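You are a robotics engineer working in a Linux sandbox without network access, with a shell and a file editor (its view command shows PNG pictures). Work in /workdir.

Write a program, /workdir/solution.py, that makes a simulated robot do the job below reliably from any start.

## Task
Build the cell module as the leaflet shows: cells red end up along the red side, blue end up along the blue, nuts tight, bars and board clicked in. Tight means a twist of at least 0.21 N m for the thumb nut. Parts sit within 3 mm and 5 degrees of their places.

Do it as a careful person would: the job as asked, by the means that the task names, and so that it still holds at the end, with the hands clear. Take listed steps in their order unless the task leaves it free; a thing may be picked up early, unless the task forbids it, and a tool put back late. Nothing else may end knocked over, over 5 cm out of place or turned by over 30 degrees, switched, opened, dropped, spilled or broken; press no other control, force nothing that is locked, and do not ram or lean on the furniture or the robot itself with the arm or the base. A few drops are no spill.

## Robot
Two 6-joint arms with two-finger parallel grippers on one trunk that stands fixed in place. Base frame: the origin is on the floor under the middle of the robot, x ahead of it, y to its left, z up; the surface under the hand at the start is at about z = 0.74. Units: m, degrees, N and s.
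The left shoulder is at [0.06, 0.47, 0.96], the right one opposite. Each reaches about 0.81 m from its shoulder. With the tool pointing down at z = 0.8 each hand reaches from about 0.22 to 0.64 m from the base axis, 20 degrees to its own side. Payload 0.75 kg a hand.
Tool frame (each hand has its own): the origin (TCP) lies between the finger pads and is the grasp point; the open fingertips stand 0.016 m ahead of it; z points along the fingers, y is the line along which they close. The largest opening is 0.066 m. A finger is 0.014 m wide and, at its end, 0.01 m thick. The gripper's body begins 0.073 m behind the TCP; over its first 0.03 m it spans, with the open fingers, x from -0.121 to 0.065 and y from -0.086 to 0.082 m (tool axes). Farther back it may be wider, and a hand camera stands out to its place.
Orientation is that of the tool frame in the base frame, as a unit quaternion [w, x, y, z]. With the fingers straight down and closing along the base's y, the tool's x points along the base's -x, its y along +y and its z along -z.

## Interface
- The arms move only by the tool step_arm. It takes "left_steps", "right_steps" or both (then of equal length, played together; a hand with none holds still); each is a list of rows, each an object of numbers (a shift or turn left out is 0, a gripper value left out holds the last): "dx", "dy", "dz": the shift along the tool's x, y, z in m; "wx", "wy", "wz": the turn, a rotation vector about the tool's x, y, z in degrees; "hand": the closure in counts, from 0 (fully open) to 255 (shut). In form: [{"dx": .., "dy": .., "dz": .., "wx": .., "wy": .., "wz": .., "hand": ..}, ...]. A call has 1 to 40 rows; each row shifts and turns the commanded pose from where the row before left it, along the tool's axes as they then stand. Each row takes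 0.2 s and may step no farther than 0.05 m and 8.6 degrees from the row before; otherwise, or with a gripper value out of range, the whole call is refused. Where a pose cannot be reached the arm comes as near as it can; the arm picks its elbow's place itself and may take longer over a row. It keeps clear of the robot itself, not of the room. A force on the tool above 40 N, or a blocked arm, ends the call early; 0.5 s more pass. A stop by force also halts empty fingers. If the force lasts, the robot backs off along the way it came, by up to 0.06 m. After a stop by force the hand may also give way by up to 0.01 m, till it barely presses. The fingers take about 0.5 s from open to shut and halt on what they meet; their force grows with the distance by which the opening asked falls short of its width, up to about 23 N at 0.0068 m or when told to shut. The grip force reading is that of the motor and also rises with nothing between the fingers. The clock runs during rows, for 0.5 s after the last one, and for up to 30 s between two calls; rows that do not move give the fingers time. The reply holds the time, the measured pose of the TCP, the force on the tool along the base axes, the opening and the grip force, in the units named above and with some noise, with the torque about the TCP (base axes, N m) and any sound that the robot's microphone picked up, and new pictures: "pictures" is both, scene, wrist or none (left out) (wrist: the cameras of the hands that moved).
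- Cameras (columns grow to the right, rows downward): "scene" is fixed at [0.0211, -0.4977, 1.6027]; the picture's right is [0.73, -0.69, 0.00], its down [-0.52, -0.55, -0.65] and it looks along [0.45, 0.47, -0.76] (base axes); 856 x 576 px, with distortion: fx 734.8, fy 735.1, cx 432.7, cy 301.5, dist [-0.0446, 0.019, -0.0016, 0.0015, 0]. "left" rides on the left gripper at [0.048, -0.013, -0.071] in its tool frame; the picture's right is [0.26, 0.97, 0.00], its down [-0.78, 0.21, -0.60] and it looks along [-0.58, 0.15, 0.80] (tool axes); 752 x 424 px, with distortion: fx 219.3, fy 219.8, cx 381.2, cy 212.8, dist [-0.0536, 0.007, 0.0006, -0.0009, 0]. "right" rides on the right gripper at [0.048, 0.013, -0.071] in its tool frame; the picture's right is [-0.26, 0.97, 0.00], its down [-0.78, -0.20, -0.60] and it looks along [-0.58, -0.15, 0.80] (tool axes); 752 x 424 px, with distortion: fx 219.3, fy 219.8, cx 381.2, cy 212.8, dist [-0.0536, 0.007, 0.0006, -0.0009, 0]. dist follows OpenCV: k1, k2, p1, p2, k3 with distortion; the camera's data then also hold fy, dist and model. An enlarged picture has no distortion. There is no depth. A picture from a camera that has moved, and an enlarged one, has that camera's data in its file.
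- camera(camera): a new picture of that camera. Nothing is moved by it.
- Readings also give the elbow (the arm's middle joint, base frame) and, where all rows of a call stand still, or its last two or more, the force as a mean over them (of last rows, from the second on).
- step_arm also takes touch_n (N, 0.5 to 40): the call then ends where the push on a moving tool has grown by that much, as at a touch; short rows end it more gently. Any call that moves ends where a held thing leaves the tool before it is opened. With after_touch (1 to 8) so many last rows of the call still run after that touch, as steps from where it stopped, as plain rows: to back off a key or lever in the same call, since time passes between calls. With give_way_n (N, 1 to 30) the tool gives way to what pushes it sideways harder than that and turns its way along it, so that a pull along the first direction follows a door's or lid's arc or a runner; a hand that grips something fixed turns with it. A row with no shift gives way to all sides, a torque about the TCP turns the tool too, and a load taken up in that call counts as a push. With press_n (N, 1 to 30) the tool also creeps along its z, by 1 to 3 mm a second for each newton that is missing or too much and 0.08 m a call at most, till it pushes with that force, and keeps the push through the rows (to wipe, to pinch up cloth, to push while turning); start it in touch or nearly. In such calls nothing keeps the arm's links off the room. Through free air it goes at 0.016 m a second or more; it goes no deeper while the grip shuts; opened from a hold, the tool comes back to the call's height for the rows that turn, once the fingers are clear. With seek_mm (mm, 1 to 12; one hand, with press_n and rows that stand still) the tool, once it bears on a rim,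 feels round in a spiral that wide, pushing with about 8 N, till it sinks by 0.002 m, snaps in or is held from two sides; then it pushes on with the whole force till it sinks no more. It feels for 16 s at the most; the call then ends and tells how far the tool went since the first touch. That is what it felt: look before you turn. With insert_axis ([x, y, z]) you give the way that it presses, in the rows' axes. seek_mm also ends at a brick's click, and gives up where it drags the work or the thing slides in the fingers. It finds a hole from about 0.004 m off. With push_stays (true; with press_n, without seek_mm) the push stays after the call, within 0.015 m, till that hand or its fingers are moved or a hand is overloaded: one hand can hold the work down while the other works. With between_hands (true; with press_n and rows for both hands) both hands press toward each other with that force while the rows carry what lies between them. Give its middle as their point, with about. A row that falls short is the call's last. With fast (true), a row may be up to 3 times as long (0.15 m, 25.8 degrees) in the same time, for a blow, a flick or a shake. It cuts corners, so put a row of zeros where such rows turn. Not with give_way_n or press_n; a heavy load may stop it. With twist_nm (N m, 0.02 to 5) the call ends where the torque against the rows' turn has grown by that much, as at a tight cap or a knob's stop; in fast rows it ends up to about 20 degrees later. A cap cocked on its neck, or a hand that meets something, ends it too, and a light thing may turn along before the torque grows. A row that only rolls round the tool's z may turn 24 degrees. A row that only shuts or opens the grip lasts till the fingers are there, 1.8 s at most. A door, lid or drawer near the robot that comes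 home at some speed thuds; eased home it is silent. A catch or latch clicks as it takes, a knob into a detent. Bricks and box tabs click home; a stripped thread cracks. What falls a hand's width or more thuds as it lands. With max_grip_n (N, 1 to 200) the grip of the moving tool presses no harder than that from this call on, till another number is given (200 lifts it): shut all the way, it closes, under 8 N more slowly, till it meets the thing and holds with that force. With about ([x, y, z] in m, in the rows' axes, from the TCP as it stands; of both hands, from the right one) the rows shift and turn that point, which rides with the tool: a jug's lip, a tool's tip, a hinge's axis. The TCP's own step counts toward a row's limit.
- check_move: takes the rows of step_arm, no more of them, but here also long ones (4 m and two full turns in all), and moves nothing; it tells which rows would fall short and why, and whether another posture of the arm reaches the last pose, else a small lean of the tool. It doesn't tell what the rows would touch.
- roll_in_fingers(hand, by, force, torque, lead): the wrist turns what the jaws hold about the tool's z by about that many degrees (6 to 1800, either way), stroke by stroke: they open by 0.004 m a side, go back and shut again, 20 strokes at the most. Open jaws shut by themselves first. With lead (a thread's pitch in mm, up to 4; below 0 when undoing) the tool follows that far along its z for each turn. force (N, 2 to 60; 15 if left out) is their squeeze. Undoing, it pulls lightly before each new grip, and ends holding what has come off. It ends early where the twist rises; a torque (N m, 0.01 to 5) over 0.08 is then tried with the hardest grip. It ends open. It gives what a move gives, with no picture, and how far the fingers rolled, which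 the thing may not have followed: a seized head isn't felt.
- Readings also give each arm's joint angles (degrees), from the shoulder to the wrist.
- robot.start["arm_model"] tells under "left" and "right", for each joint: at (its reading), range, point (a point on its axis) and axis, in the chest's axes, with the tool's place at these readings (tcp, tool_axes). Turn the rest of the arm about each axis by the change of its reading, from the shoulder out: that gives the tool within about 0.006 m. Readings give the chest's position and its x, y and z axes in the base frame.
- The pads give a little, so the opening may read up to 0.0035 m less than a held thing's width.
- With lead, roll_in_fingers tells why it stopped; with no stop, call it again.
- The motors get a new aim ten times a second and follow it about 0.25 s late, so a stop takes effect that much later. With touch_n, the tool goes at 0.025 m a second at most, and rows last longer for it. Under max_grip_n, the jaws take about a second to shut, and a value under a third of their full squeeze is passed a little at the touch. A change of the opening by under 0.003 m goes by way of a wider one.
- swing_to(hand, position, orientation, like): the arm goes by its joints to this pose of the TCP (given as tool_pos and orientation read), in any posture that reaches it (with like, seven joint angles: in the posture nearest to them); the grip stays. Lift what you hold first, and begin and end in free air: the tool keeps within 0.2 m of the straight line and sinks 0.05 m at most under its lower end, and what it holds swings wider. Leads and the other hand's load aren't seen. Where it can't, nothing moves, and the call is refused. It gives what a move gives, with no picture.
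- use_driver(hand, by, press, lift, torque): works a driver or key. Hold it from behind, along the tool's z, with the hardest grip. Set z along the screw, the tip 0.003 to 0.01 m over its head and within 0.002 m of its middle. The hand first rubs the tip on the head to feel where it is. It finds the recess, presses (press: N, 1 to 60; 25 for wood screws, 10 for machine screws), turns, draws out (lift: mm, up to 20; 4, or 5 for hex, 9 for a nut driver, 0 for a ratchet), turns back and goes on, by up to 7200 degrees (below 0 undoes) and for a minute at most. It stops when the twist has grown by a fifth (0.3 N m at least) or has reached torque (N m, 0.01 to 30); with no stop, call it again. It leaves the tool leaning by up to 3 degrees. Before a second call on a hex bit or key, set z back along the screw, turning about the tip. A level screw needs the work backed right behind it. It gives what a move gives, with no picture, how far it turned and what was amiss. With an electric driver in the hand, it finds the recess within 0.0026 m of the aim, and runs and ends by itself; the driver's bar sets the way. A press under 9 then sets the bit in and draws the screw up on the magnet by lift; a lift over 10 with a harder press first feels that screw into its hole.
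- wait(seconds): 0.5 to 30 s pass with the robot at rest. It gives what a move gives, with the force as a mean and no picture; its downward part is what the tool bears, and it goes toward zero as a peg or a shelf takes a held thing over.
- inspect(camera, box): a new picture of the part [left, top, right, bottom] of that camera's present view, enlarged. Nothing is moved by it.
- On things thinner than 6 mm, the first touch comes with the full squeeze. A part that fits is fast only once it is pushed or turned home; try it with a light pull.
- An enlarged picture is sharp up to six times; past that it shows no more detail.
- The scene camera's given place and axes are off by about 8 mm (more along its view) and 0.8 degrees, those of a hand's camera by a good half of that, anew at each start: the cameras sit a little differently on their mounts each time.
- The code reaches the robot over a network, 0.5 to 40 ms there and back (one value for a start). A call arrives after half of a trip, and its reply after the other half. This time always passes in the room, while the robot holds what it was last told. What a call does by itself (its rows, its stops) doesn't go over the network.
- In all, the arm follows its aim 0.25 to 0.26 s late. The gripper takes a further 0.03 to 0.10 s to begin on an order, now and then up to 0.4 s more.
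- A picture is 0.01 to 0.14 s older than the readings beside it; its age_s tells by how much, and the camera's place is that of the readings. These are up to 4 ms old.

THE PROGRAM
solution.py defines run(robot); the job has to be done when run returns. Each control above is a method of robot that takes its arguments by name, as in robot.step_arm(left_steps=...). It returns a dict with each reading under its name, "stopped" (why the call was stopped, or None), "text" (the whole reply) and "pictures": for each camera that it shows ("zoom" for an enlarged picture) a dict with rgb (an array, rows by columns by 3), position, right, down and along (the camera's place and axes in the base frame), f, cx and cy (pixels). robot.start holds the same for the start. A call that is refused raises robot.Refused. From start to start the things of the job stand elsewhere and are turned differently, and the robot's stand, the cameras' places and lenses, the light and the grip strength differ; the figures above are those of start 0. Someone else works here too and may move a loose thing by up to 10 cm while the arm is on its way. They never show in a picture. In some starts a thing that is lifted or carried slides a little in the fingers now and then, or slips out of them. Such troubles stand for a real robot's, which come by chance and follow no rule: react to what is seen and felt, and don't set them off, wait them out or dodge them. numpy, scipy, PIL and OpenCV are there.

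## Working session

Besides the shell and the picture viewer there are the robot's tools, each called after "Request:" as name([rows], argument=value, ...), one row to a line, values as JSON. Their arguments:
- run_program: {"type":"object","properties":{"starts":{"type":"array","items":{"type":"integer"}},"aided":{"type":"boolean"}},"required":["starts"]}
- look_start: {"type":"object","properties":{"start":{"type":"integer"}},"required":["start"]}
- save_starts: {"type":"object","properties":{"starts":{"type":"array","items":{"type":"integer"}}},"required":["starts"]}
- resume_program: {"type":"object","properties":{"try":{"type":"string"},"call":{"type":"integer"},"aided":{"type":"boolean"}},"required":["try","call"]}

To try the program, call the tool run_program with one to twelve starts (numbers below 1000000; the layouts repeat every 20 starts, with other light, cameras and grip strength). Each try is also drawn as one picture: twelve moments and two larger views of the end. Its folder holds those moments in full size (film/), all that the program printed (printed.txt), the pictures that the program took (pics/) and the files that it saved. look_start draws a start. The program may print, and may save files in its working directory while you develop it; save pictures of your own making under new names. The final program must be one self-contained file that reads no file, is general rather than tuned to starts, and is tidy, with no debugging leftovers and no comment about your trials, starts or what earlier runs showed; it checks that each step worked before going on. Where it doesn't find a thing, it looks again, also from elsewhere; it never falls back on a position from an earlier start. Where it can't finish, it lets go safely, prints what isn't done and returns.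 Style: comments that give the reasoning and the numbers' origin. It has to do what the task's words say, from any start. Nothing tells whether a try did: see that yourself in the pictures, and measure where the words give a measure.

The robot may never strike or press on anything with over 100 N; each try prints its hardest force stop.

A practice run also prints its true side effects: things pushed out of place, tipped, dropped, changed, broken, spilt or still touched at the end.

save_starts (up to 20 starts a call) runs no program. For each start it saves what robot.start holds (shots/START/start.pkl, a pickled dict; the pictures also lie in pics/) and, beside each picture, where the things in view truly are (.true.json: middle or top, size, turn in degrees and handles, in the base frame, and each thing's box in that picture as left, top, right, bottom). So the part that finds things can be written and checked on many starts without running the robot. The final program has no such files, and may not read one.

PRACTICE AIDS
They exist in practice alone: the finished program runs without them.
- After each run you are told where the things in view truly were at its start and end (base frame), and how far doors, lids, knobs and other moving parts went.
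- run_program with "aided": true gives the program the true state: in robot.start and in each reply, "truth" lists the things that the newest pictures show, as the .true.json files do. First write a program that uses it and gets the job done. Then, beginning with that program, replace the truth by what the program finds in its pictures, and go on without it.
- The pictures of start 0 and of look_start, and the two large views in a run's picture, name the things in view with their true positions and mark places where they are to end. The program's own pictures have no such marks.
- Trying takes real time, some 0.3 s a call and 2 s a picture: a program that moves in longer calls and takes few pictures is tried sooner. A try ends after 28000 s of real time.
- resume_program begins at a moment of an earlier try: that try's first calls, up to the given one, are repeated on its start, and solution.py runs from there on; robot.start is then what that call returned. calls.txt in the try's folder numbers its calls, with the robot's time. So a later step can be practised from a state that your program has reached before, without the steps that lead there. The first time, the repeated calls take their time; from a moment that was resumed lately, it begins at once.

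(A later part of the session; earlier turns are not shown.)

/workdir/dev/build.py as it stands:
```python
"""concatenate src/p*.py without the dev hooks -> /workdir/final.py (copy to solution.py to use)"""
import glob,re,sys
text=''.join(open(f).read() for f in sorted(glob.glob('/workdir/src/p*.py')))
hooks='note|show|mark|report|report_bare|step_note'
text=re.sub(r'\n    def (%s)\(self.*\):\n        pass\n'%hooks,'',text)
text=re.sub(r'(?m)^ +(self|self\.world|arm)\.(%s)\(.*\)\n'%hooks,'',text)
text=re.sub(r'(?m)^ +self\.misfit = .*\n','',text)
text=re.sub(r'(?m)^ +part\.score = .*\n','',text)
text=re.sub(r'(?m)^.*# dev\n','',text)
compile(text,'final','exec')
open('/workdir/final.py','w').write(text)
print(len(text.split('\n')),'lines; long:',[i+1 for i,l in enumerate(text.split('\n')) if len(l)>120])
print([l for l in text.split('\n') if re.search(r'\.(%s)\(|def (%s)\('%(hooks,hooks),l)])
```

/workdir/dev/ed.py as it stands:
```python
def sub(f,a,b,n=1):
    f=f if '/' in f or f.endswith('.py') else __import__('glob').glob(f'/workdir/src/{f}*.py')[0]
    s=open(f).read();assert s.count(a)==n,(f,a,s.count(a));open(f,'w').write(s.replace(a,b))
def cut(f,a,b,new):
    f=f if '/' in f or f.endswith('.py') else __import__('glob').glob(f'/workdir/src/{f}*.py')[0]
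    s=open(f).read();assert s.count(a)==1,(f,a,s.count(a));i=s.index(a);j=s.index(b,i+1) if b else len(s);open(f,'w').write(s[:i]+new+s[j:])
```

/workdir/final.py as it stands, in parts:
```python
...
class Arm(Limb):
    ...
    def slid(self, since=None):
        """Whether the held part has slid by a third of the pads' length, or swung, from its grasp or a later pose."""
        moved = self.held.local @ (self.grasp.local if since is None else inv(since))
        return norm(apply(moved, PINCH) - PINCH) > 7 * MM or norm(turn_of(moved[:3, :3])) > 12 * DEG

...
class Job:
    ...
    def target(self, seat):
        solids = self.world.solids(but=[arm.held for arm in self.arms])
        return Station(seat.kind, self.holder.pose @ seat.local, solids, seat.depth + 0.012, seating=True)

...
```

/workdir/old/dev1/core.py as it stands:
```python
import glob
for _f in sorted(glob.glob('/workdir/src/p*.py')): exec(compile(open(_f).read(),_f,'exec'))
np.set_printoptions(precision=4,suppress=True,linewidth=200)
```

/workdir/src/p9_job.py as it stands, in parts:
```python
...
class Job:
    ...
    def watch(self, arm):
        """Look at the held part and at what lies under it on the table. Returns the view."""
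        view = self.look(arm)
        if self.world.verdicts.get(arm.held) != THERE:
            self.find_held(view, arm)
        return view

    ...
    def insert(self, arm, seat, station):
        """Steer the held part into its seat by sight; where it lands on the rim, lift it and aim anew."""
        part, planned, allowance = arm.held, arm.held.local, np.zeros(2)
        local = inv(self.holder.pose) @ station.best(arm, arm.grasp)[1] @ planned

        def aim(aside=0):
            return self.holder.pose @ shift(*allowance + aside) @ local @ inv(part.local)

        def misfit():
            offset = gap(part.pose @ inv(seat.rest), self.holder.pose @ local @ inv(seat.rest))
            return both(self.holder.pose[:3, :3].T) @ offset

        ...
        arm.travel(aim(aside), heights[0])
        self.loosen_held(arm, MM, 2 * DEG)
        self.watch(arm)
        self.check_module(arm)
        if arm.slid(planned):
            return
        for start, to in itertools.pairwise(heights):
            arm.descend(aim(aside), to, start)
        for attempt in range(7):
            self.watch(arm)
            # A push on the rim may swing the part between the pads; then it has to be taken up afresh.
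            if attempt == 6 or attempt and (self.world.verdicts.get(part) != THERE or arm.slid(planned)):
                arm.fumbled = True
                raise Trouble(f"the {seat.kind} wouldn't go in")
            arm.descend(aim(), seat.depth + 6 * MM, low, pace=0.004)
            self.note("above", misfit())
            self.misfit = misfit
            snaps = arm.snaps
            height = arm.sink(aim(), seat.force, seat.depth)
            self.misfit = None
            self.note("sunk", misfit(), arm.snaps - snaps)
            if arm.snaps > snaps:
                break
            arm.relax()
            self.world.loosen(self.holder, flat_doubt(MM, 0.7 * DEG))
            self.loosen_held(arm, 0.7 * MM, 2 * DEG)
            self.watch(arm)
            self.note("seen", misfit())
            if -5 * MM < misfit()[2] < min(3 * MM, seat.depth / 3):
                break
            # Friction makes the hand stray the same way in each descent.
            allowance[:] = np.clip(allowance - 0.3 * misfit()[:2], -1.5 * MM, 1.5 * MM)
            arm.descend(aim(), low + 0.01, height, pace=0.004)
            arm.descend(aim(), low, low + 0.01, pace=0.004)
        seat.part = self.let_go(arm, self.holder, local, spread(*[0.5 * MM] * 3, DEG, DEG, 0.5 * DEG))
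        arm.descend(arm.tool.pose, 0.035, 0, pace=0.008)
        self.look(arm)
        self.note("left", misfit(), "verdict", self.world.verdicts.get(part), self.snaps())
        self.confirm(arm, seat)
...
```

```bash
cd /workdir && cat > /tmp/e.py <<'EOF'
from ed import *
sub('p9','''        for attempt in range(7):
            self.watch(arm)
            # A push on the rim may swing the part between the pads; then it has to be taken up afresh.
            if attempt == 6 or attempt and (self.world.verdicts.get(part) != THERE or arm.slid(planned)):
''','''        for attempt in range(7):
            self.watch(arm)
            # A push on the rim may swing the part between the pads; then it has to be taken up afresh.
            astray = self.world.verdicts.get(part) in (GONE, DOUBTFUL) or arm.slid(planned)
            if attempt == 6 or attempt and (astray or too_deep):
''')
sub('p9','''            if -5 * MM < misfit()[2] < min(3 * MM, seat.depth / 3):
                break
''','''            too_deep = misfit()[2] < -5 * MM
            if not too_deep and misfit()[2] < min(3 * MM, seat.depth / 3):
                break
''')
sub('p9','''        part, planned, allowance = arm.held, arm.held.local, np.zeros(2)
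''','''        part, planned, allowance, too_deep = arm.held, arm.held.local, np.zeros(2), False
''')
sub('p9','''if attempt == 6 or attempt and (astray or too_deep):''','''if attempt == 6 or attempt and astray or too_deep:''')
EOF
PYTHONPATH=dev python /tmp/e.py; sed -n '/def insert/,/def confirm/p' src/p9_job.py; grep -h -A1 " sunk " runs/02[89]_*/log.txt | grep -c " 0$"; grep -h " seen " runs/029_*/log.txt | awk '{print $6}' | cut -d'|' -f1 | sort -n | tr '\n' ' '
```

```text
    def insert(self, arm, seat, station):
        """Steer the held part into its seat by sight; where it lands on the rim, lift it and aim anew."""
        part, planned, allowance, too_deep = arm.held, arm.held.local, np.zeros(2), False
        local = inv(self.holder.pose) @ station.best(arm, arm.grasp)[1] @ planned

        def aim(aside=0):
            return self.holder.pose @ shift(*allowance + aside) @ local @ inv(part.local)

        def misfit():
            offset = gap(part.pose @ inv(seat.rest), self.holder.pose @ local @ inv(seat.rest))
            return both(self.holder.pose[:3, :3].T) @ offset

        # A cell is lined up above the others, and keeps 3 mm off the last one and off the strip's pad.
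        cell, low = seat.kind == "cell", seat.depth + 0.014
        aside = 3 * MM * cell * np.array([1, np.sign(seat.local[1, 3])])
        heights = (CELL_LENGTH + 0.022, CELL_LENGTH + 0.007, low) if cell else (seat.depth + 0.04, low)
        arm.travel(aim(aside), heights[0])
        self.loosen_held(arm, MM, 2 * DEG)
        self.watch(arm)
        self.check_module(arm)
        if arm.slid(planned):
            return
        for start, to in itertools.pairwise(heights):
            arm.descend(aim(aside), to, start)
        for attempt in range(7):
            self.watch(arm)
            # A push on the rim may swing the part between the pads; then it has to be taken up afresh.
            astray = self.world.verdicts.get(part) in (GONE, DOUBTFUL) or arm.slid(planned)
            if attempt == 6 or attempt and astray or too_deep:
                arm.fumbled = True
                raise Trouble(f"the {seat.kind} wouldn't go in")
            arm.descend(aim(), seat.depth + 6 * MM, low, pace=0.004)
            self.note("above", misfit())
            self.misfit = misfit
            snaps = arm.snaps
            height = arm.sink(aim(), seat.force, seat.depth)
            self.misfit = None
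            self.note("sunk", misfit(), arm.snaps - snaps)
            if arm.snaps > snaps:
                break
            arm.relax()
            self.world.loosen(self.holder, flat_doubt(MM, 0.7 * DEG))
            self.loosen_held(arm, 0.7 * MM, 2 * DEG)
            self.watch(arm)
            self.note("seen", misfit())
            too_deep = misfit()[2] < -5 * MM
            if not too_deep and misfit()[2] < min(3 * MM, seat.depth / 3):
                break
            # Friction makes the hand stray the same way in each descent.
            allowance[:] = np.clip(allowance - 0.3 * misfit()[:2], -1.5 * MM, 1.5 * MM)
            arm.descend(aim(), low + 0.01, height, pace=0.004)
            arm.descend(aim(), low, low + 0.01, pace=0.004)
        seat.part = self.let_go(arm, self.holder, local, spread(*[0.5 * MM] * 3, DEG, DEG, 0.5 * DEG))
        arm.descend(arm.tool.pose, 0.035, 0, pace=0.008)
        self.look(arm)
        self.note("left", misfit(), "verdict", self.world.verdicts.get(part), self.snaps())
        self.confirm(arm, seat)

    def confirm(self, arm, seat):
363
-1.8 -1.7 -1.7 -1.5 -1.5 -1.4 -1.4 -1.4 -1.4 -1.3 -1.2 -1.1 -0.9 -0.9 -0.9 -0.8 -0.8 -0.8 -0.8 -0.7 -0.6 -0.5 -0.5 -0.4 -0.2 -0.2 -0.2 -0.2 -0.1 -0.1 -0.1 -0.1 -0.1 -0.0 -0.0 0.0 0.0 0.1 0.1 0.1 0.1 0.2 0.2 0.3 0.3 0.3 0.4 0.5 0.6 0.7 0.8 0.8 0.8 0.9 0.9 0.9 1.0 1.0 1.0 1.0 1.0 1.0 1.0 1.0 1.1 1.1 1.1 1.1 1.1 1.1 1.1 1.2 1.2 1.3 1.3 1.3 1.3 1.3 1.3 1.3 1.3 1.3 1.4 1.4 1.4 1.4 1.4 1.5 1.5 1.5 1.5 1.5 1.5 1.5 1.5 1.6 1.6 1.6 1.6 1.6 1.6 1.6 1.6 1.6 1.6 1.7 1.7 1.7 1.7 1.7 1.7 1.8 1.8 1.8 1.8 1.8 1.9 1.9 1.9 1.9 1.9 1.9 1.9 1.9 1.9 1.9 2.0 2.1 2.1 2.1 2.1 2.1 2.1 2.1 2.1 2.1 2.1 2.2 2.2 2.2 2.2 2.3 2.3 2.5 2.7 3.0 3.1 3.3 7.5 10.0 11.9 13.9 14.7 14.8 15.3 15.8 15.9 16.0 16.8 
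```

```bash
cd /workdir && cat src/p1_geom.py src/p2_shapes.py src/p4_kin.py
```

```text
import collections
import functools
import itertools
import re

import cv2
import numpy as np
from scipy.spatial.transform import Rotation

cv2.setNumThreads(1)
MM = 1e-3
DEG = np.pi / 180
TABLE = 0.74
EYE = np.eye(3)
UP = EYE[2]
inv = np.linalg.inv
norm = np.linalg.norm


# ---------------------------------------------------------------- poses

def turn(vector):
    return cv2.Rodrigues(np.asarray(vector, float))[0]


def turn_of(matrix):
    return Rotation.from_matrix(matrix).as_rotvec()


def rx(a):
    return turn([a, 0, 0])


def ry(a):
    return turn([0, a, 0])


def rz(a):
    return turn([0, 0, a])


def pose(rotation=EYE, place=(0, 0, 0)):
    m = np.eye(4)
    m[:3, :3], m[:3, 3] = rotation, place
    return m


def shift(x=0.0, y=0.0, z=0.0):
    return pose(EYE, (x, y, z))


def apply(m, points):
    return np.asarray(points) @ m[:3, :3].T + m[:3, 3]


def nudged(m, d):
    """Pose m shifted by d[:3] and turned by d[3:] about its own origin, in the outer axes."""
    return pose(turn(d[3:]) @ m[:3, :3], m[:3, 3] + d[:3])


def gap(a, b):
    """The nudge that takes pose b to pose a."""
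    return np.r_[a[:3, 3] - b[:3, 3], turn_of(a[:3, :3] @ b[:3, :3].T)]


def yaw_of(m):
    return np.arctan2(m[1, 0], m[0, 0])


def first(entry):
    return entry[0]


def wrap(a):
    return (a + np.pi) % (2 * np.pi) - np.pi


def unit(v):
    return v / np.maximum(norm(v, axis=-1, keepdims=True), 1e-12)


def spread(*sigmas):
    return np.diag(np.square(sigmas))


def root(covariance):
    values, vectors = np.linalg.eigh(covariance)
    return vectors * np.sqrt(np.maximum(values, 0))


def carry(lever):
    """Takes a nudge of a rigid body about one point to the same nudge about a point lever away."""
    m = np.eye(6)
    m[:3, 3:] = np.cross(EYE, lever).T
    return m


def both(rotation):
    return np.kron(np.eye(2), rotation)


# ---------------------------------------------------------------- shapes of the parts

WOOD, RED, BLUE, GOLD, GREEN, PAD, BLACK, SLATE, GREY, METAL, WHITE, COPPER, DOT, HIDDEN, BORE = range(15)


class Shape:
    """A part as boxes (colour, x0, x1, y0, y1, z0, z1), upright cylinders (colour, x, y, r, z0, z1)
    and bores (x, y, r, z0, z1) through them, all given in mm, with its origin under its middle."""

    def __init__(self, boxes=(), cylinders=(), bores=()):
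        boxes = np.array(boxes, float).reshape(-1, 7)
        cylinders = np.array(cylinders, float).reshape(-1, 6)
        self.colours = np.r_[boxes[:, 0], cylinders[:, 0]].astype(int)
        self.low = np.minimum(boxes[:, 1::2], boxes[:, 2::2]) * MM
        self.high = np.maximum(boxes[:, 1::2], boxes[:, 2::2]) * MM
        self.cylinders = cylinders[:, 1:] * MM
        self.bores = np.array(bores, float).reshape(-1, 5) * MM
        self.points, self.tangents, self.tints = self._edges()
        self.skin = self.edges_from((1, 0.3, 0))[0]
        self.middle = (self.points.min(0) + self.points.max(0)) / 2
        self.radius = norm(self.points - self.middle, axis=1).max() + MM

    def _edges(self):
        points, tangents, tints = [], [], []
        for low, high, colour in zip(self.low, self.high, self.colours):
            for axis in range(3):
                n = int(np.clip((high[axis] - low[axis]) / (3 * MM), 2, 24))
                for ends in itertools.product((low, high), repeat=2):
                    p = np.empty((n, 3))
                    p[:, axis] = low[axis] + (high[axis] - low[axis]) * (np.arange(n) + 0.5) / n
                    for k in (0, 1):
                        p[:, (axis + 1 + k) % 3] = ends[k][(axis + 1 + k) % 3]
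                    points.append(p)
                    tangents.append(np.tile(EYE[axis], (n, 1)))
                    tints += [colour] * n
        colours = [*self.colours[len(self.low):], *[METAL] * len(self.bores)]
        for (x, y, r, z0, z1), colour in zip(np.r_[self.cylinders, self.bores], colours):
            a = np.linspace(0, 2 * np.pi, 28 if r > 8 * MM else 12, endpoint=False) + 0.1
            for z in (z0, z1) if z1 - z0 > 0.5 * MM else (z1,):
                points.append(np.c_[x + r * np.cos(a), y + r * np.sin(a), z + 0 * a])
                tangents.append(np.c_[-np.sin(a), np.cos(a), 0 * a])
                tints += [colour] * len(a)
        return np.concatenate(points), np.concatenate(tangents), np.array(tints)

    def edges_from(self, eye):
        """Points and tangents on the fixed edges and on the cylinders' outlines as seen from eye."""
        points, tangents = [self.points], [self.tangents]
        for x, y, r, z0, z1 in self.cylinders:
            away = np.hypot(eye[0] - x, eye[1] - y)
            n = int((z1 - z0) / (2.5 * MM))
            if n and away > 1.05 * r:
                z = z0 + (z1 - z0) * (np.arange(n) + 0.5) / n
                for side in (-1, 1):
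                    a = np.arctan2(eye[1] - y, eye[0] - x) + side * np.arccos(r / away)
                    points.append(np.c_[x + r * np.cos(a) + 0 * z, y + r * np.sin(a) + 0 * z, z])
                    tangents.append(np.tile(UP, (n, 1)))
        return np.concatenate(points), np.concatenate(tangents)

    @staticmethod
    def _span_in_cylinders(rows, eye, rays):
        ox, oy = eye[0] - rows[:, 0], eye[1] - rows[:, 1]
        a = rays[:, :1] ** 2 + rays[:, 1:2] ** 2
        b = rays[:, :1] * ox + rays[:, 1:2] * oy
        root = np.sqrt(np.maximum(b * b - a * (ox * ox + oy * oy - rows[:, 2] ** 2), 0))
        t0, t1 = (rows[:, 3] - eye[2]) / rays[:, 2:], (rows[:, 4] - eye[2]) / rays[:, 2:]
        return (np.maximum((-b - root) / a, np.minimum(t0, t1)),
                np.minimum((-b + root) / a, np.maximum(t0, t1)))

    def cast(self, eye, rays):
        """Distance (inf for a miss) and colour of the first surface along each unit ray."""
        rays = np.where(np.abs(rays) < 1e-7, 1e-7, rays)
        enter, leave = self._span_in_cylinders(self.cylinders, eye, rays)
        if len(self.low):
            t0, t1 = (self.low - eye) / rays[:, None], (self.high - eye) / rays[:, None]
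            enter = np.c_[np.minimum(t0, t1).max(2), enter]
            leave = np.c_[np.maximum(t0, t1).min(2), leave]
        for start, end in zip(*(t.T for t in self._span_in_cylinders(self.bores, eye, rays))):
            k = np.flatnonzero(end > start)
            inside = (enter[k] > start[k, None] - 1e-6) & (enter[k] < end[k, None])
            enter[k] = np.where(inside, end[k, None], enter[k])
        enter[(enter > leave - 1e-7) | (enter < 0)] = np.inf
        nearest = enter.argmin(1)
        return enter[np.arange(len(rays)), nearest], self.colours[nearest]

    def distance(self, points):
        """How far each point lies outside the part (bores count as solid)."""
        p = points[:, None]
        c = self.cylinders
        to_boxes = norm(np.maximum(np.maximum(self.low - p, p - self.high), 0), axis=2)
        to_cylinders = np.hypot(np.maximum(norm(p[..., :2] - c[:, :2], axis=2) - c[:, 2], 0),
                                np.maximum(np.maximum(c[:, 3] - p[..., 2], p[..., 2] - c[:, 4]), 0))
        return np.c_[to_boxes, to_cylinders].min(1)


SIDES = (-1, 1)
POLES = ((-1, RED), (1, BLUE))
SOCKETS_X, SOCKETS_Y, STUDS_X, FRAMES_Y, DOT_PITCH = (-39, -13, 13, 39), 24, 70, 27.5, 13.33


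def bar_shape(colour):
    """Upright faces of copper mirror what is near: the bar's sole the table, and its post the knob."""
    return Shape([(WOOD, -50, 50, -7, 7, 0, 3), (colour, -50, 50, -7, 7, 3, 10.3)],
                 [(colour, 0, 0, 6.4, 10.3, 24.8), (HIDDEN, 0, 0, 2.9, 24.8, 30.5), (COPPER, 0, 0, 2.9, 30.5, 30.6)])


# Sizes as measured on enlarged pictures of the parts. The holders have their red side at -y.
SHAPES = {
    "holder": Shape(
        [(METAL, -85, 85, -45, 45, 0, 5.7)]
        + [(BLACK, -52, 52, s * 10.4, s * 38, 5.7, 18.8) for s in SIDES]
        + [(BLACK, s * 50.5, s * 56, -10.4, 10.4, 5.7, 18.8) for s in SIDES]
        + [(c, -52, 52, s * 38, s * 44.5, 5.7, 18.8) for s, c in POLES],
        [(METAL, s * STUDS_X, 0, 3.9, 5.7, 96) for s in SIDES],
        [(x, s * SOCKETS_Y, 11, 5.7, 18.8) for s in SIDES for x in SOCKETS_X]),
    "top": Shape(
        [(WHITE, -57.6, 57.6, -38.8, 38.8, 8, 12.9), (HIDDEN, -52, 52, -37.3, 37.3, 0, 8),
         (WHITE, -82, 82, -14, 14, 8, 12.9), (WHITE, -25, 25, -6.8, 6.8, 12.9, 31.6),
         (HIDDEN, -20.8, 20.8, -2.2, 2.2, 31.6, 31.7)]
        + [(c, -53.4, 53.4, s * y, s * (y + 3), 12.9, 17.7) for s, c in POLES for y in (17, 35)]
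        + [(c, t * 50.4, t * 53.4, s * 20, s * 35, 12.9, 17.7) for s, c in POLES for t in SIDES],
        [], [(s * STUDS_X, 0, 4.5, 8, 12.9) for s in SIDES]),
    "rack": Shape([(SLATE, -100, 100, -55, 55, 0, 21.7)], [],
                  [(x, s * 27.5, 11.7, 5, 21.7) for x in (-75, -25, 25, 75) for s in SIDES]),
    # An A3 card; it is known by the plan of the module that is printed at its lower right.
    "leaflet": Shape(
        [(HIDDEN, -210, 210, 0, 299, -3, 0), (WHITE, 12, 186, 4, 84, 0, 0.05), (GREY, 34, 164, 10, 77, 0, 0.1),
         (RED, 60, 138.5, 11, 30, 0, 0.2), (BLUE, 60, 138.5, 57, 76, 0, 0.2)],
        [(GOLD, x, 43.5, 12, 0, 0.2) for x in (46.8, 151.8)]),
    # The strip's bevels and upright faces mirror what is near: the pads, and lower down the table.
    "strip": Shape(
        [(WOOD, -50, 50, -10, 10, 0, 18), (HIDDEN, -50, 50, -10, 10, 18, 43), (METAL, -49, 49, -9, 9, 43, 44)]
        + [(PAD, -48, 48, s * 10, s * 12.4, 18, 39.8) for s in SIDES],
        [(DOT, i * DOT_PITCH, 0, 3.4, 44, 44.1) for i in range(-3, 4)]),
    "red bar": bar_shape(RED),
    "blue bar": bar_shape(BLUE),
    "board": Shape([(GREEN, -20, 20, -2, 2, 0, 35.3), (HIDDEN, -8, 8, -3.6, 3.6, 17.5, 30.5)]),
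    "stand": Shape([(SLATE, -34, 34, -20, 20, 0, 4.9)]
                   + [(SLATE, -26, 26, s * 2.5, s * 8, 4.9, 15) for s in SIDES]
                   + [(SLATE, s * 20.5, s * 26, -2.5, 2.5, 4.9, 15) for s in SIDES]),
    "nut": Shape([], [(GOLD, 0, 0, 15.2, 5.4, 18.4), (GOLD, 0, 0, 8.6, 0, 5.4),
                      (BORE, 0, 0, 4.4, 18.4, 18.5), (BORE, 0, 0, 4.4, -0.1, 0)]),
    "cell": Shape([], [(BLUE, 0, 0, 10.35, 0.3, 13.2), (GREY, 0, 0, 10.35, 13.2, 56.5), (RED, 0, 0, 10.35, 56.5, 69.7),
                       (METAL, 0, 0, 4.6, 69.7, 69.8), (METAL, 0, 0, 7, 0.2, 0.3)]),
}
# From nearby, a cell's bare chamfers show as well.
CLOSE_UPS = {"cell": Shape([], [
    (BLUE, 0, 0, 10.45, 1, 13.2), (GREY, 0, 0, 10.45, 13.2, 56.5), (RED, 0, 0, 10.45, 56.5, 69),
    (GREY, 0, 0, 10.4, 0.8, 69.2), (GREY, 0, 0, 9.85, 0.3, 69.7),
    (BLUE, 0, 0, 9.2, 0, 0.3), (GREY, 0, 0, 7, -0.1, 0), (RED, 0, 0, 9.2, 69.7, 70), (GREY, 0, 0, 4.6, 70, 70.1)])}
# A face that lies upwards shows its own colours. The board's chip and the strip's band of bare metal
# tell their two edges apart; the strip's edges are those of its pad, whatever the metal round it mirrors.
FALLEN = {
    "board": Shape([(GREEN, -20, 20, -2, 2, 0, 35.3), (SLATE, -8, 8, -3.6, 3.6, 17.5, 30.5),
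                    (HIDDEN, -17.5, 17.5, -2.1, 2.1, -0.1, 8)]),
    "strip": Shape([(WOOD, -50, 50, -10, 10, 0, 44), (HIDDEN, -49, 49, -10.1, 10.1, 0.5, 13),
                    (METAL, -46, 46, -10.2, 10.2, 1.5, 12.5)]
                   + [(PAD, -48, 48, s * 10, s * 12, 16, 40) for s in SIDES]),
}
# Rows of like features also fit one place along.
PITCHES = {"strip": DOT_PITCH * MM}
LONG = ("holder", "top", "strip", "red bar", "blue bar")
COUNTS = {kind: {"cell": 8, "nut": 2}.get(kind, 1) for kind in SHAPES}
ROUND = ("cell", "nut")
HOUSINGS = ("rack", "stand")
CARRIED = ("strip", "cell", "top", "nut", "red bar", "blue bar", "board")
CELL_LENGTH = 70 * MM
RACK_FLOOR = 5 * MM
BACKDROP = Shape([(GREY, -900, 900, -900, 900, 0, 1)])
COLLAR = Shape([(SLATE, -30, 30, -15, 15, 0, 15)])


def shape_of(kind, where):
    return FALLEN[kind] if kind in FALLEN and abs(where[2, 1]) > 0.6 else SHAPES[kind]


def lying(rotation, height):
    return pose(rotation, (0, 0, height * MM))


# The ways a part can rest on the table, the one in which it is laid out first, each with the colour
# that gives it away and a point (mm, in the part's frame) where that colour shows from above.
RESTS = {
    "leaflet": [(lying(rx(60 * DEG), 2), BLUE, (99, 66, 0))],
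    "holder": [(shift(), RED, (0, -41, 19))],
    "top": [(shift(), RED, (0, -36, 18))],
    "rack": [(shift(), SLATE, (0, 0, 22))],
    "strip": [(shift(), PAD, (0, 11, 36)), (lying(rx(90 * DEG), 12), PAD, (0, 12, 28))],
    "red bar": [(shift(), RED, (25, 0, 10)), (lying(rx(90 * DEG), 7), RED, (25, 7, 7))],
    "blue bar": [(shift(), BLUE, (25, 0, 10)), (lying(rx(90 * DEG), 7), BLUE, (25, 7, 7))],
    "board": [(lying(EYE, 6), GREEN, (14, 0, 33)), (lying(rx(90 * DEG), 3.5), GREEN, (14, 2, 18))],
    "nut": [(shift(), GOLD, (0, 0, 18)), (lying(rx(180 * DEG), 18.5), GOLD, (0, 0, 5)),
            (lying(rx(90 * DEG), 15.2), GOLD, (0, 14, 12))],
    "cell": [(shift(), RED, (0, 0, 68)), (lying(rx(180 * DEG), 70), BLUE, (0, 0, 2)),
             (lying(rx(90 * DEG), 10.5), RED, (0, 8, 63))],
}


# ---------------------------------------------------------------- the arms' geometry

# Read off robot.start["arm_model"]: each joint's axis, and its place in the frame of the one before.
AXES = (2, 1, 1, 2, 1, 2)
LINKS = ((0, 0, 0), (0, 0, 0), (0.05955, 0, 0.3), (0, 0, 0.2), (0, 0, 0.1), (0, 0, 0.1047))
HAND = 0.095
UPPER_ARM, FOREARM, WRIST_TO_TCP = np.hypot(0.05955, 0.3), 0.3, 0.1047 + HAND
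ELBOW_CRANK = np.arctan2(0.05955, 0.3)
DOWN = np.diag([-1.0, 1.0, -1.0])
WIDEST = 0.066
# The fingertips' middle lies this far towards the camera from the tool's axis, as the pictures show.
FINGER_X = 3.4 * MM
HAND_BODY = list(itertools.product((-0.121, 0.065), (-0.086, 0.082), (-0.073, -0.2)))


def frames(q):
    """The frames of the six joints and of the tool, from the shoulder."""
    m, out = np.eye(4), []
    for angle, axis, link in zip(q, AXES, LINKS):
        m = m @ pose(turn(angle * EYE[axis]), link)
        out.append(m)
    return out + [m @ shift(z=HAND)]


def angles(tool):
    """The joint angles, elbow up, for tool poses given from the shoulder; nan beyond reach."""
    x, y, z = np.moveaxis(tool[..., :3, 3] - WRIST_TO_TCP * tool[..., :3, 2], -1, 0)
    cosine = (x * x + y * y + z * z - UPPER_ARM ** 2 - FOREARM ** 2) / (2 * UPPER_ARM * FOREARM)
    bend, swing = np.arccos(np.where(np.abs(cosine) <= 1, cosine, np.nan)), np.arctan2(y, x)
    lift = np.arctan2(np.hypot(x, y), z) - np.arctan2(FOREARM * np.sin(bend), UPPER_ARM + FOREARM * cosine)
    sin, cos = np.sin(lift + bend), np.cos(lift + bend)
    forearm = np.stack([cos * np.cos(swing), cos * np.sin(swing), -sin, -np.sin(swing), np.cos(swing), 0 * sin,
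                        sin * np.cos(swing), sin * np.sin(swing), cos], -1)
    w = forearm.reshape(forearm.shape[:-1] + (3, 3)) @ tool[..., :3, :3]
    return np.stack([swing, lift - ELBOW_CRANK, bend + ELBOW_CRANK, np.arctan2(w[..., 1, 2], w[..., 0, 2]),
                     np.arccos(np.clip(w[..., 2, 2], -1, 1)), np.arctan2(w[..., 2, 1], -w[..., 2, 0])], -1)


def jacobian(links, point):
    """The nudge at a point of the hand for a turn of each joint."""
    axes = np.array([m[:3, axis] for m, axis in zip(links, AXES)])
    return np.c_[np.cross(axes, point - np.array([m[:3, 3] for m in links[:6]])), axes].T


def finger_hulls(opening, margin):
    """Corners of convex pieces that cover the fingers: each a wedge with a knuckle on the camera's side."""
    hulls = []
    for side in SIDES:
        hulls.append([(FINGER_X + s * (5 * MM + margin + 0.23 * back), side * (opening / 2 + y), 0.016 - back)
                      for back in (-1.5 * margin, 0.075) for s in SIDES
                      for y in (-0.75 * margin, MM + margin + 0.45 * max(back, 0))])
        hulls.append([(FINGER_X + x + margin, side * (opening / 2 + y), z) for y in (-0.5 * margin, 0.036)
                      for x, z in ((0.019, -0.028), (0.027, -0.04), (0.028, -0.06), (0, -0.07), (-0.03, -0.06))])
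    return hulls


class FingerOutline(Outline):
    """The edges near the open fingertips that the hand's own camera sees against the table."""

    def __init__(self, view, solid, others):
        self.view, self.solid = view, solid
        back, across = np.linspace(2, 24, 12), np.linspace(-3.5, 3.5, 8)
        half = WIDEST / 2 / MM
        lines = []
        for side in SIDES:
            lines += [(np.c_[-5 - 0.21 * back, side * half + 0 * back, 15 - back], (-1, -side, 0)),
                      (np.c_[5 + 0.21 * back, side * (half + 1 + 0.39 * back), 15 - back], (1, side, 0.5)),
                      (np.c_[across, side * half + 0 * across, 15 + 0 * across], (0, -side, 0.3))]
        lines = [(line * MM + (FINGER_X, 0, 0), np.array(outward) * MM) for line, outward in lines]
        normals = []
        for line, outward in lines:
            begin, end, out = view.project(apply(solid.pose, [line[0], line[-1], line[0] + outward]))
            normal = unit(end - begin)[::-1] * [1, -1]
            normals += [normal * np.sign(normal @ (out - begin))] * len(line)
        self.points, self.normals = np.concatenate([line for line, _ in lines]), np.array(normals)
        self.colours = np.tile([BLACK, WOOD], (len(normals), 1))
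```

```bash
cd /workdir && cat src/p3_view.py; python dev/build.py
```

```text
# ---------------------------------------------------------------- pictures

# Each colour as a mean and a spread of (log red/green, log blue/green, log brightness), all taken
# against the bare table in the same picture, which cancels exposure and colour cast.
LOOKS = np.array([
    [0.00, 0.00, -0.12, 0.03, 0.035, 0.24],   # WOOD
    [0.82, 0.05, -0.58, 0.25, 0.10, 0.38],    # RED
    [-0.35, 0.56, -0.60, 0.16, 0.13, 0.38],   # BLUE
    [0.11, -0.58, -0.28, 0.10, 0.16, 0.40],   # GOLD
    [-0.61, -0.33, -1.10, 0.16, 0.16, 0.35],  # GREEN
    [-0.25, 0.25, -0.48, 0.06, 0.07, 0.28],   # PAD
    [-0.04, 0.14, -1.35, 0.09, 0.11, 0.38],   # BLACK
    [-0.05, 0.15, -0.80, 0.06, 0.07, 0.32],   # SLATE
    [-0.05, 0.14, -0.72, 0.06, 0.07, 0.36],   # GREY
    [-0.06, 0.13, 0.02, 0.06, 0.07, 0.35],    # METAL
    [-0.05, 0.10, 0.08, 0.05, 0.05, 0.20],    # WHITE
    [0.32, -0.18, -0.50, 0.18, 0.16, 0.40],   # COPPER
    [-0.04, 0.13, -0.85, 0.08, 0.10, 0.30],   # DOT
    [0.00, 0.00, 0.00, 1.00, 1.00, 1.00],     # HIDDEN: shaded recesses, never matched
    [0.25, -0.80, -1.35, 0.12, 0.35, 0.38],   # BORE: the hole in a nut, matched at its rim alone
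], np.float32)
_CONTRAST = norm((LOOKS[:, None, :3] - LOOKS[:, :3]) / np.hypot(LOOKS[:, None, 3:], LOOKS[:, 3:]), axis=2)
DISTINCT = _CONTRAST > 1.3
DISTINCT[HIDDEN] = DISTINCT[:, HIDDEN] = False


def features(rgb):
    logs = np.log(np.maximum(rgb, 0) + 0.06)
    return np.stack([logs[..., 0] - logs[..., 1], logs[..., 2] - logs[..., 1],
                     np.log(np.maximum(rgb.mean(-1), 0) + 0.06) - 0.058], -1)


def unlikeness(feats, colours):
    look = LOOKS[colours]
    return np.square((feats - look[..., :3]) / look[..., 3:]).sum(-1)


def likeness(feats, colours):
    """1 for a pixel that looks just like the colour, 0.5 at about three spreads from it."""
    return 1 / (1 + np.square(unlikeness(feats, colours) / 9))


class View:
    """One picture as a pinhole camera that stands where the map has the hand's camera."""

    def __init__(self, picture, camera):
        self.camera, self.pose = camera, camera.pose
        self.f, self.centre = picture["f"], np.array([picture["cx"], picture["cy"]])
        self.rgb = np.asarray(picture["rgb"])
        self.size = np.array(self.rgb.shape[1::-1])
        self.free = np.ones(self.rgb.shape[:2], np.uint8)
        if picture.get("dist") is not None:
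            k = np.array([[self.f, 0, self.centre[0]], [0, self.f, self.centre[1]], [0, 0, 1]])
            lens = k.copy()
            lens[1, 1] = picture["fy"]
            maps = cv2.initUndistortRectifyMap(lens, np.asarray(picture["dist"], float), None, k,
                                               tuple(self.size), cv2.CV_32FC1)
            self.rgb = cv2.remap(self.rgb, *maps, cv2.INTER_CUBIC)
        self.wood = np.ones(3, np.float32)
        self.maps, self.backdrop = {}, []

    @property
    def eye(self):
        return self.pose[:3, 3]

    def depth(self, points):
        return (points - self.eye) @ self.pose[:3, 2]

    def scale(self, point):
        """Pixels to the metre at this point."""
        return self.f / max(self.depth(point), 0.03)

    def project(self, points):
        local = (np.asarray(points) - self.eye) @ self.pose[:3, :3]
        return self.centre + self.f * local[..., :2] / np.maximum(local[..., 2:], 5 * MM)

    def rays(self, pixels):
        flat = (np.asarray(pixels) - self.centre) / self.f
        return unit(np.concatenate([flat, np.ones(flat.shape[:-1] + (1,))], -1) @ self.pose[:3, :3].T)

    def onto(self, pixels, height):
        rays = self.rays(pixels)
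        return self.eye + rays * (height - self.eye[2]) / np.minimum(rays[..., 2:], -1e-3)

    def shows(self, pixels):
        at = np.clip(np.rint(pixels), 0, self.size - 1).astype(int)
        inside = ((pixels > 2) & (pixels < self.size - 3)).all(-1)
        return inside & (self.free[at[..., 1], at[..., 0]] > 0)

    def sees(self, points):
        return self.shows(self.project(points)) & (self.depth(points) > 0.02)

    def colours(self, pixels):
        """Colours at a 2-D array of pixels, relative to the table's."""
        at = np.ascontiguousarray(pixels, np.float32)
        return cv2.remap(self.rgb, at, None, cv2.INTER_LINEAR, borderMode=cv2.BORDER_REPLICATE) / self.wood

    def rate(self, points, colours, blur):
        """How much the picture, blurred by so many pixels, has these colours at these points.
        What it doesn't show counts as undecided."""
        if not self.maps:
            small = cv2.resize(self.rgb, None, fx=0.5, fy=0.5, interpolation=cv2.INTER_AREA)
            feats = features(small / self.wood)
            off = np.stack([unlikeness(feats, c) for c in range(HIDDEN)], -1)
            maps = np.exp((off.min(-1, keepdims=True) - off) / 8) / (1 + np.square(off / 12))
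            maps[cv2.resize(self.free, small.shape[1::-1], interpolation=cv2.INTER_NEAREST) == 0] = 0.3
            maps[[0, -1]] = maps[:, [0, -1]] = 0.3
            self.maps[0] = maps
        level = int(np.clip(np.rint(np.log2(max(blur, 1))), 0, 3))
        if level not in self.maps:
            widened = cv2.dilate(self.maps[0], cv2.getStructuringElement(cv2.MORPH_ELLIPSE, (2 * level + 1,) * 2))
            self.maps[level] = cv2.GaussianBlur(widened, (0, 0), 2 ** level / 2.5)
        maps = self.maps[level]
        at = np.clip(self.project(points) / 2 + 0.25, 0, np.array(maps.shape[1::-1]) - 1).astype(np.int32)
        return maps[at[..., 1], at[..., 0], colours]

    def mask(self, points, where=True):
        """Rule out the pixels behind the convex hull of these points, or some of them."""
        pixels, hull = np.clip(self.project(points), -2e4, 2e4), np.zeros_like(self.free)
        cv2.fillConvexPoly(hull, cv2.convexHull(np.rint(pixels).astype(np.int32)), 1)
        self.free[(hull > 0) & where] = 0

    def balance(self, fallback):
        """Take the table's colour from the warm, bright pixels that look at the work area."""
        grid = np.stack(np.meshgrid(*(np.arange(4, n - 4, 6) for n in self.size)), -1).reshape(-1, 2)
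        spot = self.onto(grid, TABLE)
        keep = self.shows(grid) & (np.abs(spot[:, :2] - [0.46, 0]) < [0.24, 0.58]).all(1)
        rgb = self.rgb[grid[keep, 1], grid[keep, 0]].astype(np.float32) + 1
        red, blue = rgb[:, 0] / rgb[:, 1], rgb[:, 2] / rgb[:, 1]
        rgb = rgb[(red > 0.98) & (red < 1.3) & (blue > 0.65) & (blue < 0.96) & (rgb[:, 1] > 70)]
        enough = len(rgb) > 150
        self.wood = np.median(rgb[rgb[:, 1] >= np.percentile(rgb[:, 1], 40)], 0) if enough else fallback
        return self.wood


class Solid:
    """A shape at a pose."""

    def __init__(self, shape, where):
        self.shape, self.pose = shape, where

    @property
    def middle(self):
        return apply(self.pose, self.shape.middle)

    def distance(self, points):
        return self.shape.distance(apply(inv(self.pose), points))


def first_hits(solids, eye, rays):
    """Distance and colour of what each ray meets first; the table is taken to lie behind all."""
    depth, colour = np.full(len(rays), np.inf), np.full(len(rays), WOOD)
    for solid in solids:
        to = solid.middle - eye
        k = np.flatnonzero(np.square(rays @ to) > to @ to - solid.shape.radius ** 2)
        if len(k):
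            d, c = solid.shape.cast(apply(inv(solid.pose), eye), rays[k] @ solid.pose[:3, :3])
            nearer = d < depth[k]
            depth[k[nearer]], colour[k[nearer]] = d[nearer], c[nearer]
    return depth, colour


class Outline:
    """The visible edges of one solid that have a clearly different colour on either side."""

    def __init__(self, view, solid, others):
        self.view, self.solid = view, solid
        points, tangents = solid.shape.edges_from(apply(inv(solid.pose), view.eye))
        world = apply(solid.pose, points)
        # Faces seen at a grazing angle mirror the table, so edges that run away from the eye are left out.
        facing = np.abs((unit(world - view.eye) @ solid.pose[:3, :3] * tangents).sum(1)) < 0.93
        k = np.flatnonzero(view.sees(world) & facing)
        depth = first_hits([solid] + others, view.eye, unit(world[k] - view.eye))[0]
        k = k[depth > norm(world[k] - view.eye, axis=1) - 0.6 * MM]
        pixels = view.project(world[k])
        along = unit(view.project(world[k] + 0.1 * MM * tangents[k] @ solid.pose[:3, :3].T) - pixels)
        normals = np.c_[along[:, 1], -along[:, 0]]
        probes = pixels[:, None] + np.array([-2.6, -0.5, 0.5, 2.6])[:, None] * normals[:, None]
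        seen = first_hits([solid] + others, view.eye, view.rays(probes.reshape(-1, 2)))[1].reshape(-1, 4)
        good = (seen[:, 0] == seen[:, 1]) & (seen[:, 2] == seen[:, 3]) & DISTINCT[seen[:, 1], seen[:, 2]]
        self.points, self.normals, self.colours = points[k[good]], normals[good], seen[good, 1:3]
        self.found, self.weights = pixels[good], np.zeros(good.sum())
        self.crosswise = np.abs(tangents[k[good], 0]) < 0.5

    def match(self, reach):
        """Seek each edge along its normal, up to reach pixels from where it should lie."""
        view = self.view
        pixels = view.project(apply(self.solid.pose, self.points))
        steps = np.arange(-reach - 3, reach + 4)
        line = pixels[:, None] + steps[:, None] * self.normals[:, None]
        along = self.normals[:, None, ::-1] * [0.7, -0.7]
        rgb = (view.colours(line + along) + view.colours(line - along)) / 2
        before, after = features((rgb[:, :-6] + rgb[:, 1:-5]) / 2), features((rgb[:, 5:-1] + rgb[:, 6:]) / 2)
        a, b = self.colours[:, :1], self.colours[:, 1:]
        # What should be table may as well be floor, shadow or an arm, so it need not look like wood.
        fits = (np.maximum(likeness(before, a), 0.4 * (a == WOOD))
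                * np.maximum(likeness(after, b), 0.4 * (b == WOOD)))
        scale = np.hypot(LOOKS[a, 3:], LOOKS[b, 3:])
        wanted = (LOOKS[b, :3] - LOOKS[a, :3]) / scale
        change = ((after - before) / scale * wanted).sum(-1) / np.square(wanted).sum(-1)
        steep = norm(rgb[:, 4:-2] - rgb[:, 2:-4], axis=2)
        score = fits * np.clip(change / 0.7, 0, 1) * np.minimum(steep / 0.12, 1) * view.shows(line[:, 3:-3])
        best = (score * (1 + 0.3 * np.sqrt(steep)) / (1 + 0.5 * np.square(steps[3:-3] / reach))).argmax(1)
        rows = np.arange(len(pixels))
        near = rgb[rows[:, None], best[:, None] + np.arange(7)]
        slope = np.square(np.maximum((np.diff(near, axis=1) * (near[:, 5:6] - near[:, 1:2])).sum(-1), 0))
        offset = steps[best] + slope @ (np.arange(6) + 0.5) / (slope.sum(1) + 1e-12)
        self.found = pixels + offset[:, None] * self.normals
        self.weights = np.where(score[rows, best] > 0.2, score[rows, best], 0)

    def misses(self):
        """Pixel error of each edge, with its derivatives by a nudge of the solid."""
        view = self.view
        world = apply(self.solid.pose, self.points)
        pixels = view.project(world)
        slant = ((pixels - view.centre) * self.normals).sum(1)
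        grad = np.c_[view.f * self.normals, -slant] @ view.pose[:3, :3].T / view.depth(world)[:, None]
        return (((self.found - pixels) * self.normals).sum(1),
                np.c_[grad, np.cross(world - self.solid.pose[:3, 3], grad)])

    def agreement(self, which=slice(None)):
        """The share of the edges that were found within 1.5 pixels or about half a millimetre."""
        if not len(self.points):
            return 0.0
        near = max(1.5, 0.55 * MM * self.view.scale(apply(self.solid.pose, self.points.mean(0))))
        return np.mean(((self.weights > 0) & (np.abs(self.misses()[0]) < near))[which])


FEWEST_EDGES = 12


def fit(view, solid, doubt, others, outline_type=Outline, guess=None):
    """Move the solid within its doubt till its edges lie on the picture's.

    Returns the outline, and the picture's evidence on the nudge from the solid's first pose as an
    information matrix and vector."""
    home, basis = solid.pose, root(doubt)
    if guess is not None:
        x = np.linalg.lstsq(basis, gap(guess, home), rcond=None)[0]
    else:
        x = align(view, solid, basis, others) if outline_type is Outline else np.zeros(6)
    solid.pose = nudged(home, basis @ x)
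    for reach in (8, 4, 3, 2) if outline_type is Outline else (40, 25, 14, 8, 4, 3, 2):
        if reach in (40, 8, 3):
            outline = outline_type(view, solid, others)
        if len(outline.points) < FEWEST_EDGES:
            return outline, np.zeros((6, 6)), np.zeros(6)
        outline.match(reach)
        for width in (0.6 * reach, 0.35 * reach, 0.25 * reach):
            miss, jacobian = outline.misses()
            w = outline.weights / (1 + np.square(miss / max(width, 0.6)))
            # Neighbouring edge points err alike, so a solid counts as 40 points at most.
            w *= 40 / max(outline.weights.sum(), 40) / max(0.15 * reach, 0.45) ** 2
            information = jacobian.T @ (jacobian * w[:, None])
            evidence = jacobian.T @ (w * miss) + information @ basis @ x
            x = np.linalg.solve(np.eye(6) + basis.T @ information @ basis, basis.T @ evidence)
            solid.pose = nudged(home, basis @ x)
    return outline, information, evidence


class Swatches:
    """Some visible points well inside each colour of a solid and of the table round it."""

    def __init__(self, solid, others, eye, count, ground=True):
        rng = np.random.default_rng(0)
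        edges = solid.shape.points[solid.shape.tints != HIDDEN]
        near = apply(solid.pose, edges[rng.integers(len(edges), size=400)])
        rays = unit(near + rng.normal(0, 5 * MM, near.shape) - eye)
        depth, colour = first_hits([solid], eye, rays)
        keep = (first_hits(others, eye, rays)[0] >= depth) & (colour != HIDDEN) & (ground | (colour != WOOD))
        depth = np.where(colour == WOOD, norm(near - eye, axis=1), depth)
        points, colour = (eye + rays * depth[:, None])[keep], colour[keep]
        # The vivid colours come in stripes only 3 mm wide; the others leave more room.
        margin = np.where((colour >= RED) & (colour <= PAD), 0.7 * MM, 1.6 * MM)
        steep = np.zeros(len(points), bool)
        for step in (1, 1, 1), (1, -1, -1), (-1, 1, -1), (-1, -1, 1):
            depth, beside = first_hits([solid], eye, unit(points + np.outer(margin, step) - eye))
            colour[beside != colour] = HIDDEN
            steep |= (beside != WOOD) & (np.abs(depth - norm(points - eye, axis=1)) > 4 * margin)
        groups = [np.flatnonzero(colour == c)[:count] for c in range(HIDDEN) if (colour == c).sum() > 2]
        k = np.concatenate(groups + [np.zeros(0, int)])
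        self.points, self.colours, self.grazed = points[k], colour[k], steep[k]
        member = self.colours[:, None] == np.unique(self.colours)
        self.means = member / np.maximum(member.sum(0), 1)

    def score(self, rates):
        """Every colour has to be there, so their shares count by their geometric mean."""
        return np.exp(np.log(rates @ self.means + 0.02).sum(-1) / max(self.means.shape[1], 2))

    def merit(self, view):
        """The score over the points that a picture shows; grazed ones may mirror the table, and can be left out."""
        rates, shown, merits = view.rate(self.points, self.colours, 1), view.sees(self.points), []
        for counted in (shown, shown & ~self.grazed):
            weights = self.means * counted[:, None]
            weights = weights[:, np.count_nonzero(weights, axis=0) > 2]
            merits += [np.exp(np.log(rates @ weights / weights.sum(0) + 0.02).mean())] if weights.size else []
        return max(merits, default=0.5)


def align(view, solid, basis, others):
    """Rough search by colour, for errors too large for the edges: it draws nudges from the doubt,
    keeps the best, and draws again round them. Returns the best in units of the basis."""
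    rng = np.random.default_rng(0)
    mean, width = np.zeros(6), np.eye(6) * 1.2
    reach = (norm(basis[:3]) + solid.shape.radius * norm(basis[3:])) * view.scale(solid.middle)
    if reach < 3:
        return mean
    swatches = Swatches(solid, others, view.eye, 30)
    arms = (swatches.points - solid.pose[:3, 3]).T
    for blur, draws in ((4, int(np.clip(reach ** 2, 1500, 30000))), (2, 500), (1, 400), (1, 300))[int(reach < 10):]:
        x = mean + rng.normal(size=(draws, 6)) @ width.T
        d = x @ basis.T
        moved = (Rotation.from_rotvec(d[:, 3:]).as_matrix() @ arms).transpose(0, 2, 1)
        score = swatches.score(view.rate(moved + solid.pose[:3, 3] + d[:, None, :3], swatches.colours, blur))
        best = x[np.argsort(0.006 * np.square(x).sum(1) - score)[:16]]
        mean = best[:4].mean(0) if blur < 4 else best[0]
        width = root(np.cov(best.T) * 0.7 + np.eye(6) * (blur / reach) ** 2)
    return mean
2506 lines; long: [1504, 1563, 2319]
[]
```

```bash
cd /workdir && cat > dev/unused.py <<'EOF'
import ast,re,collections
src=open('/workdir/final.py').read();tree=ast.parse(src)
loads=collections.Counter()
for n in ast.walk(tree):
    if isinstance(n,ast.Name) and isinstance(n.ctx,ast.Load): loads[n.id]+=1
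    if isinstance(n,ast.Attribute) and isinstance(n.ctx,ast.Load): loads[n.attr]+=1
for n in ast.walk(tree):
    if isinstance(n,(ast.FunctionDef,ast.ClassDef)) and not loads[n.name] and not n.name.startswith('__'): print('unused def',n.name)
    if isinstance(n,ast.Import):
        for a in n.names:
            if not loads[a.asname or a.name]: print('unused import',a.name)
    if isinstance(n,ast.Attribute) and isinstance(n.ctx,ast.Store) and not loads[n.attr]: print('unused attr',n.attr,n.lineno)
for n in tree.body:
    if isinstance(n,ast.Assign):
        for t in ast.walk(n):
            if isinstance(t,ast.Name) and isinstance(t.ctx,ast.Store) and not loads[t.id]: print('unused global',t.id)
for f in ast.walk(tree):
    if isinstance(f,ast.FunctionDef):
        st={n.id for n in ast.walk(f) if isinstance(n,ast.Name) and isinstance(n.ctx,ast.Store)}|{a.arg for a in f.args.args}
        ld={n.id for n in ast.walk(f) if isinstance(n,ast.Name) and isinstance(n.ctx,ast.Load)}|{n.target.id for n in ast.walk(f) if isinstance(n,ast.AugAssign) and isinstance(n.target,ast.Name)}
        if st-ld-{'_','self'}: print('unused local',f.name,st-ld-{'_','self'})
for i,l in enumerate(src.split('\n')):
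    if len(l)>120: print(i+1,len(l),l.strip()[:70])
EOF
python dev/unused.py
```

```text
unused import collections
unused def yaw_of
unused def wrap
unused def run
unused local __init__ {'others'}
unused local press {'height'}
1504 124 self.hear(self.robot.step_arm(**{self.side + "_steps": rows[k:k + 40]}
1563 126 "bar's back": [hold(26, (0, 0, 10.3), a, cost=abs(a - 90) / 30) for a 
2319 125 outline = np.array([(x, y, 0.01) for x, y in itertools.product(*np.lin
```

```bash
cd /workdir && cat dev/core.py; grep -n "wrap(\|yaw_of\|collections" src/*.py | cut -c1-140
```

```text
import glob
for _f in sorted(glob.glob(__import__('os').environ.get('SRC','/workdir/src')+'/p*.py')): exec(compile(open(_f).read(),_f,'exec'))
np.set_printoptions(precision=4,suppress=True,linewidth=200)
src/p1_geom.py:1:import collections
src/p1_geom.py:66:def yaw_of(m):
src/p1_geom.py:74:def wrap(a):
src/p9_job.py:530:            self.note("slack", self.slack(nut) / MM, self.holder.pose[:3, 3], yaw_of(self.holder.pose) / DEG)
src/p9_job.py:557:                self.note("done", self.slack(nut) / MM, self.holder.pose[:3, 3], yaw_of(self.holder.pose) / DEG)
```

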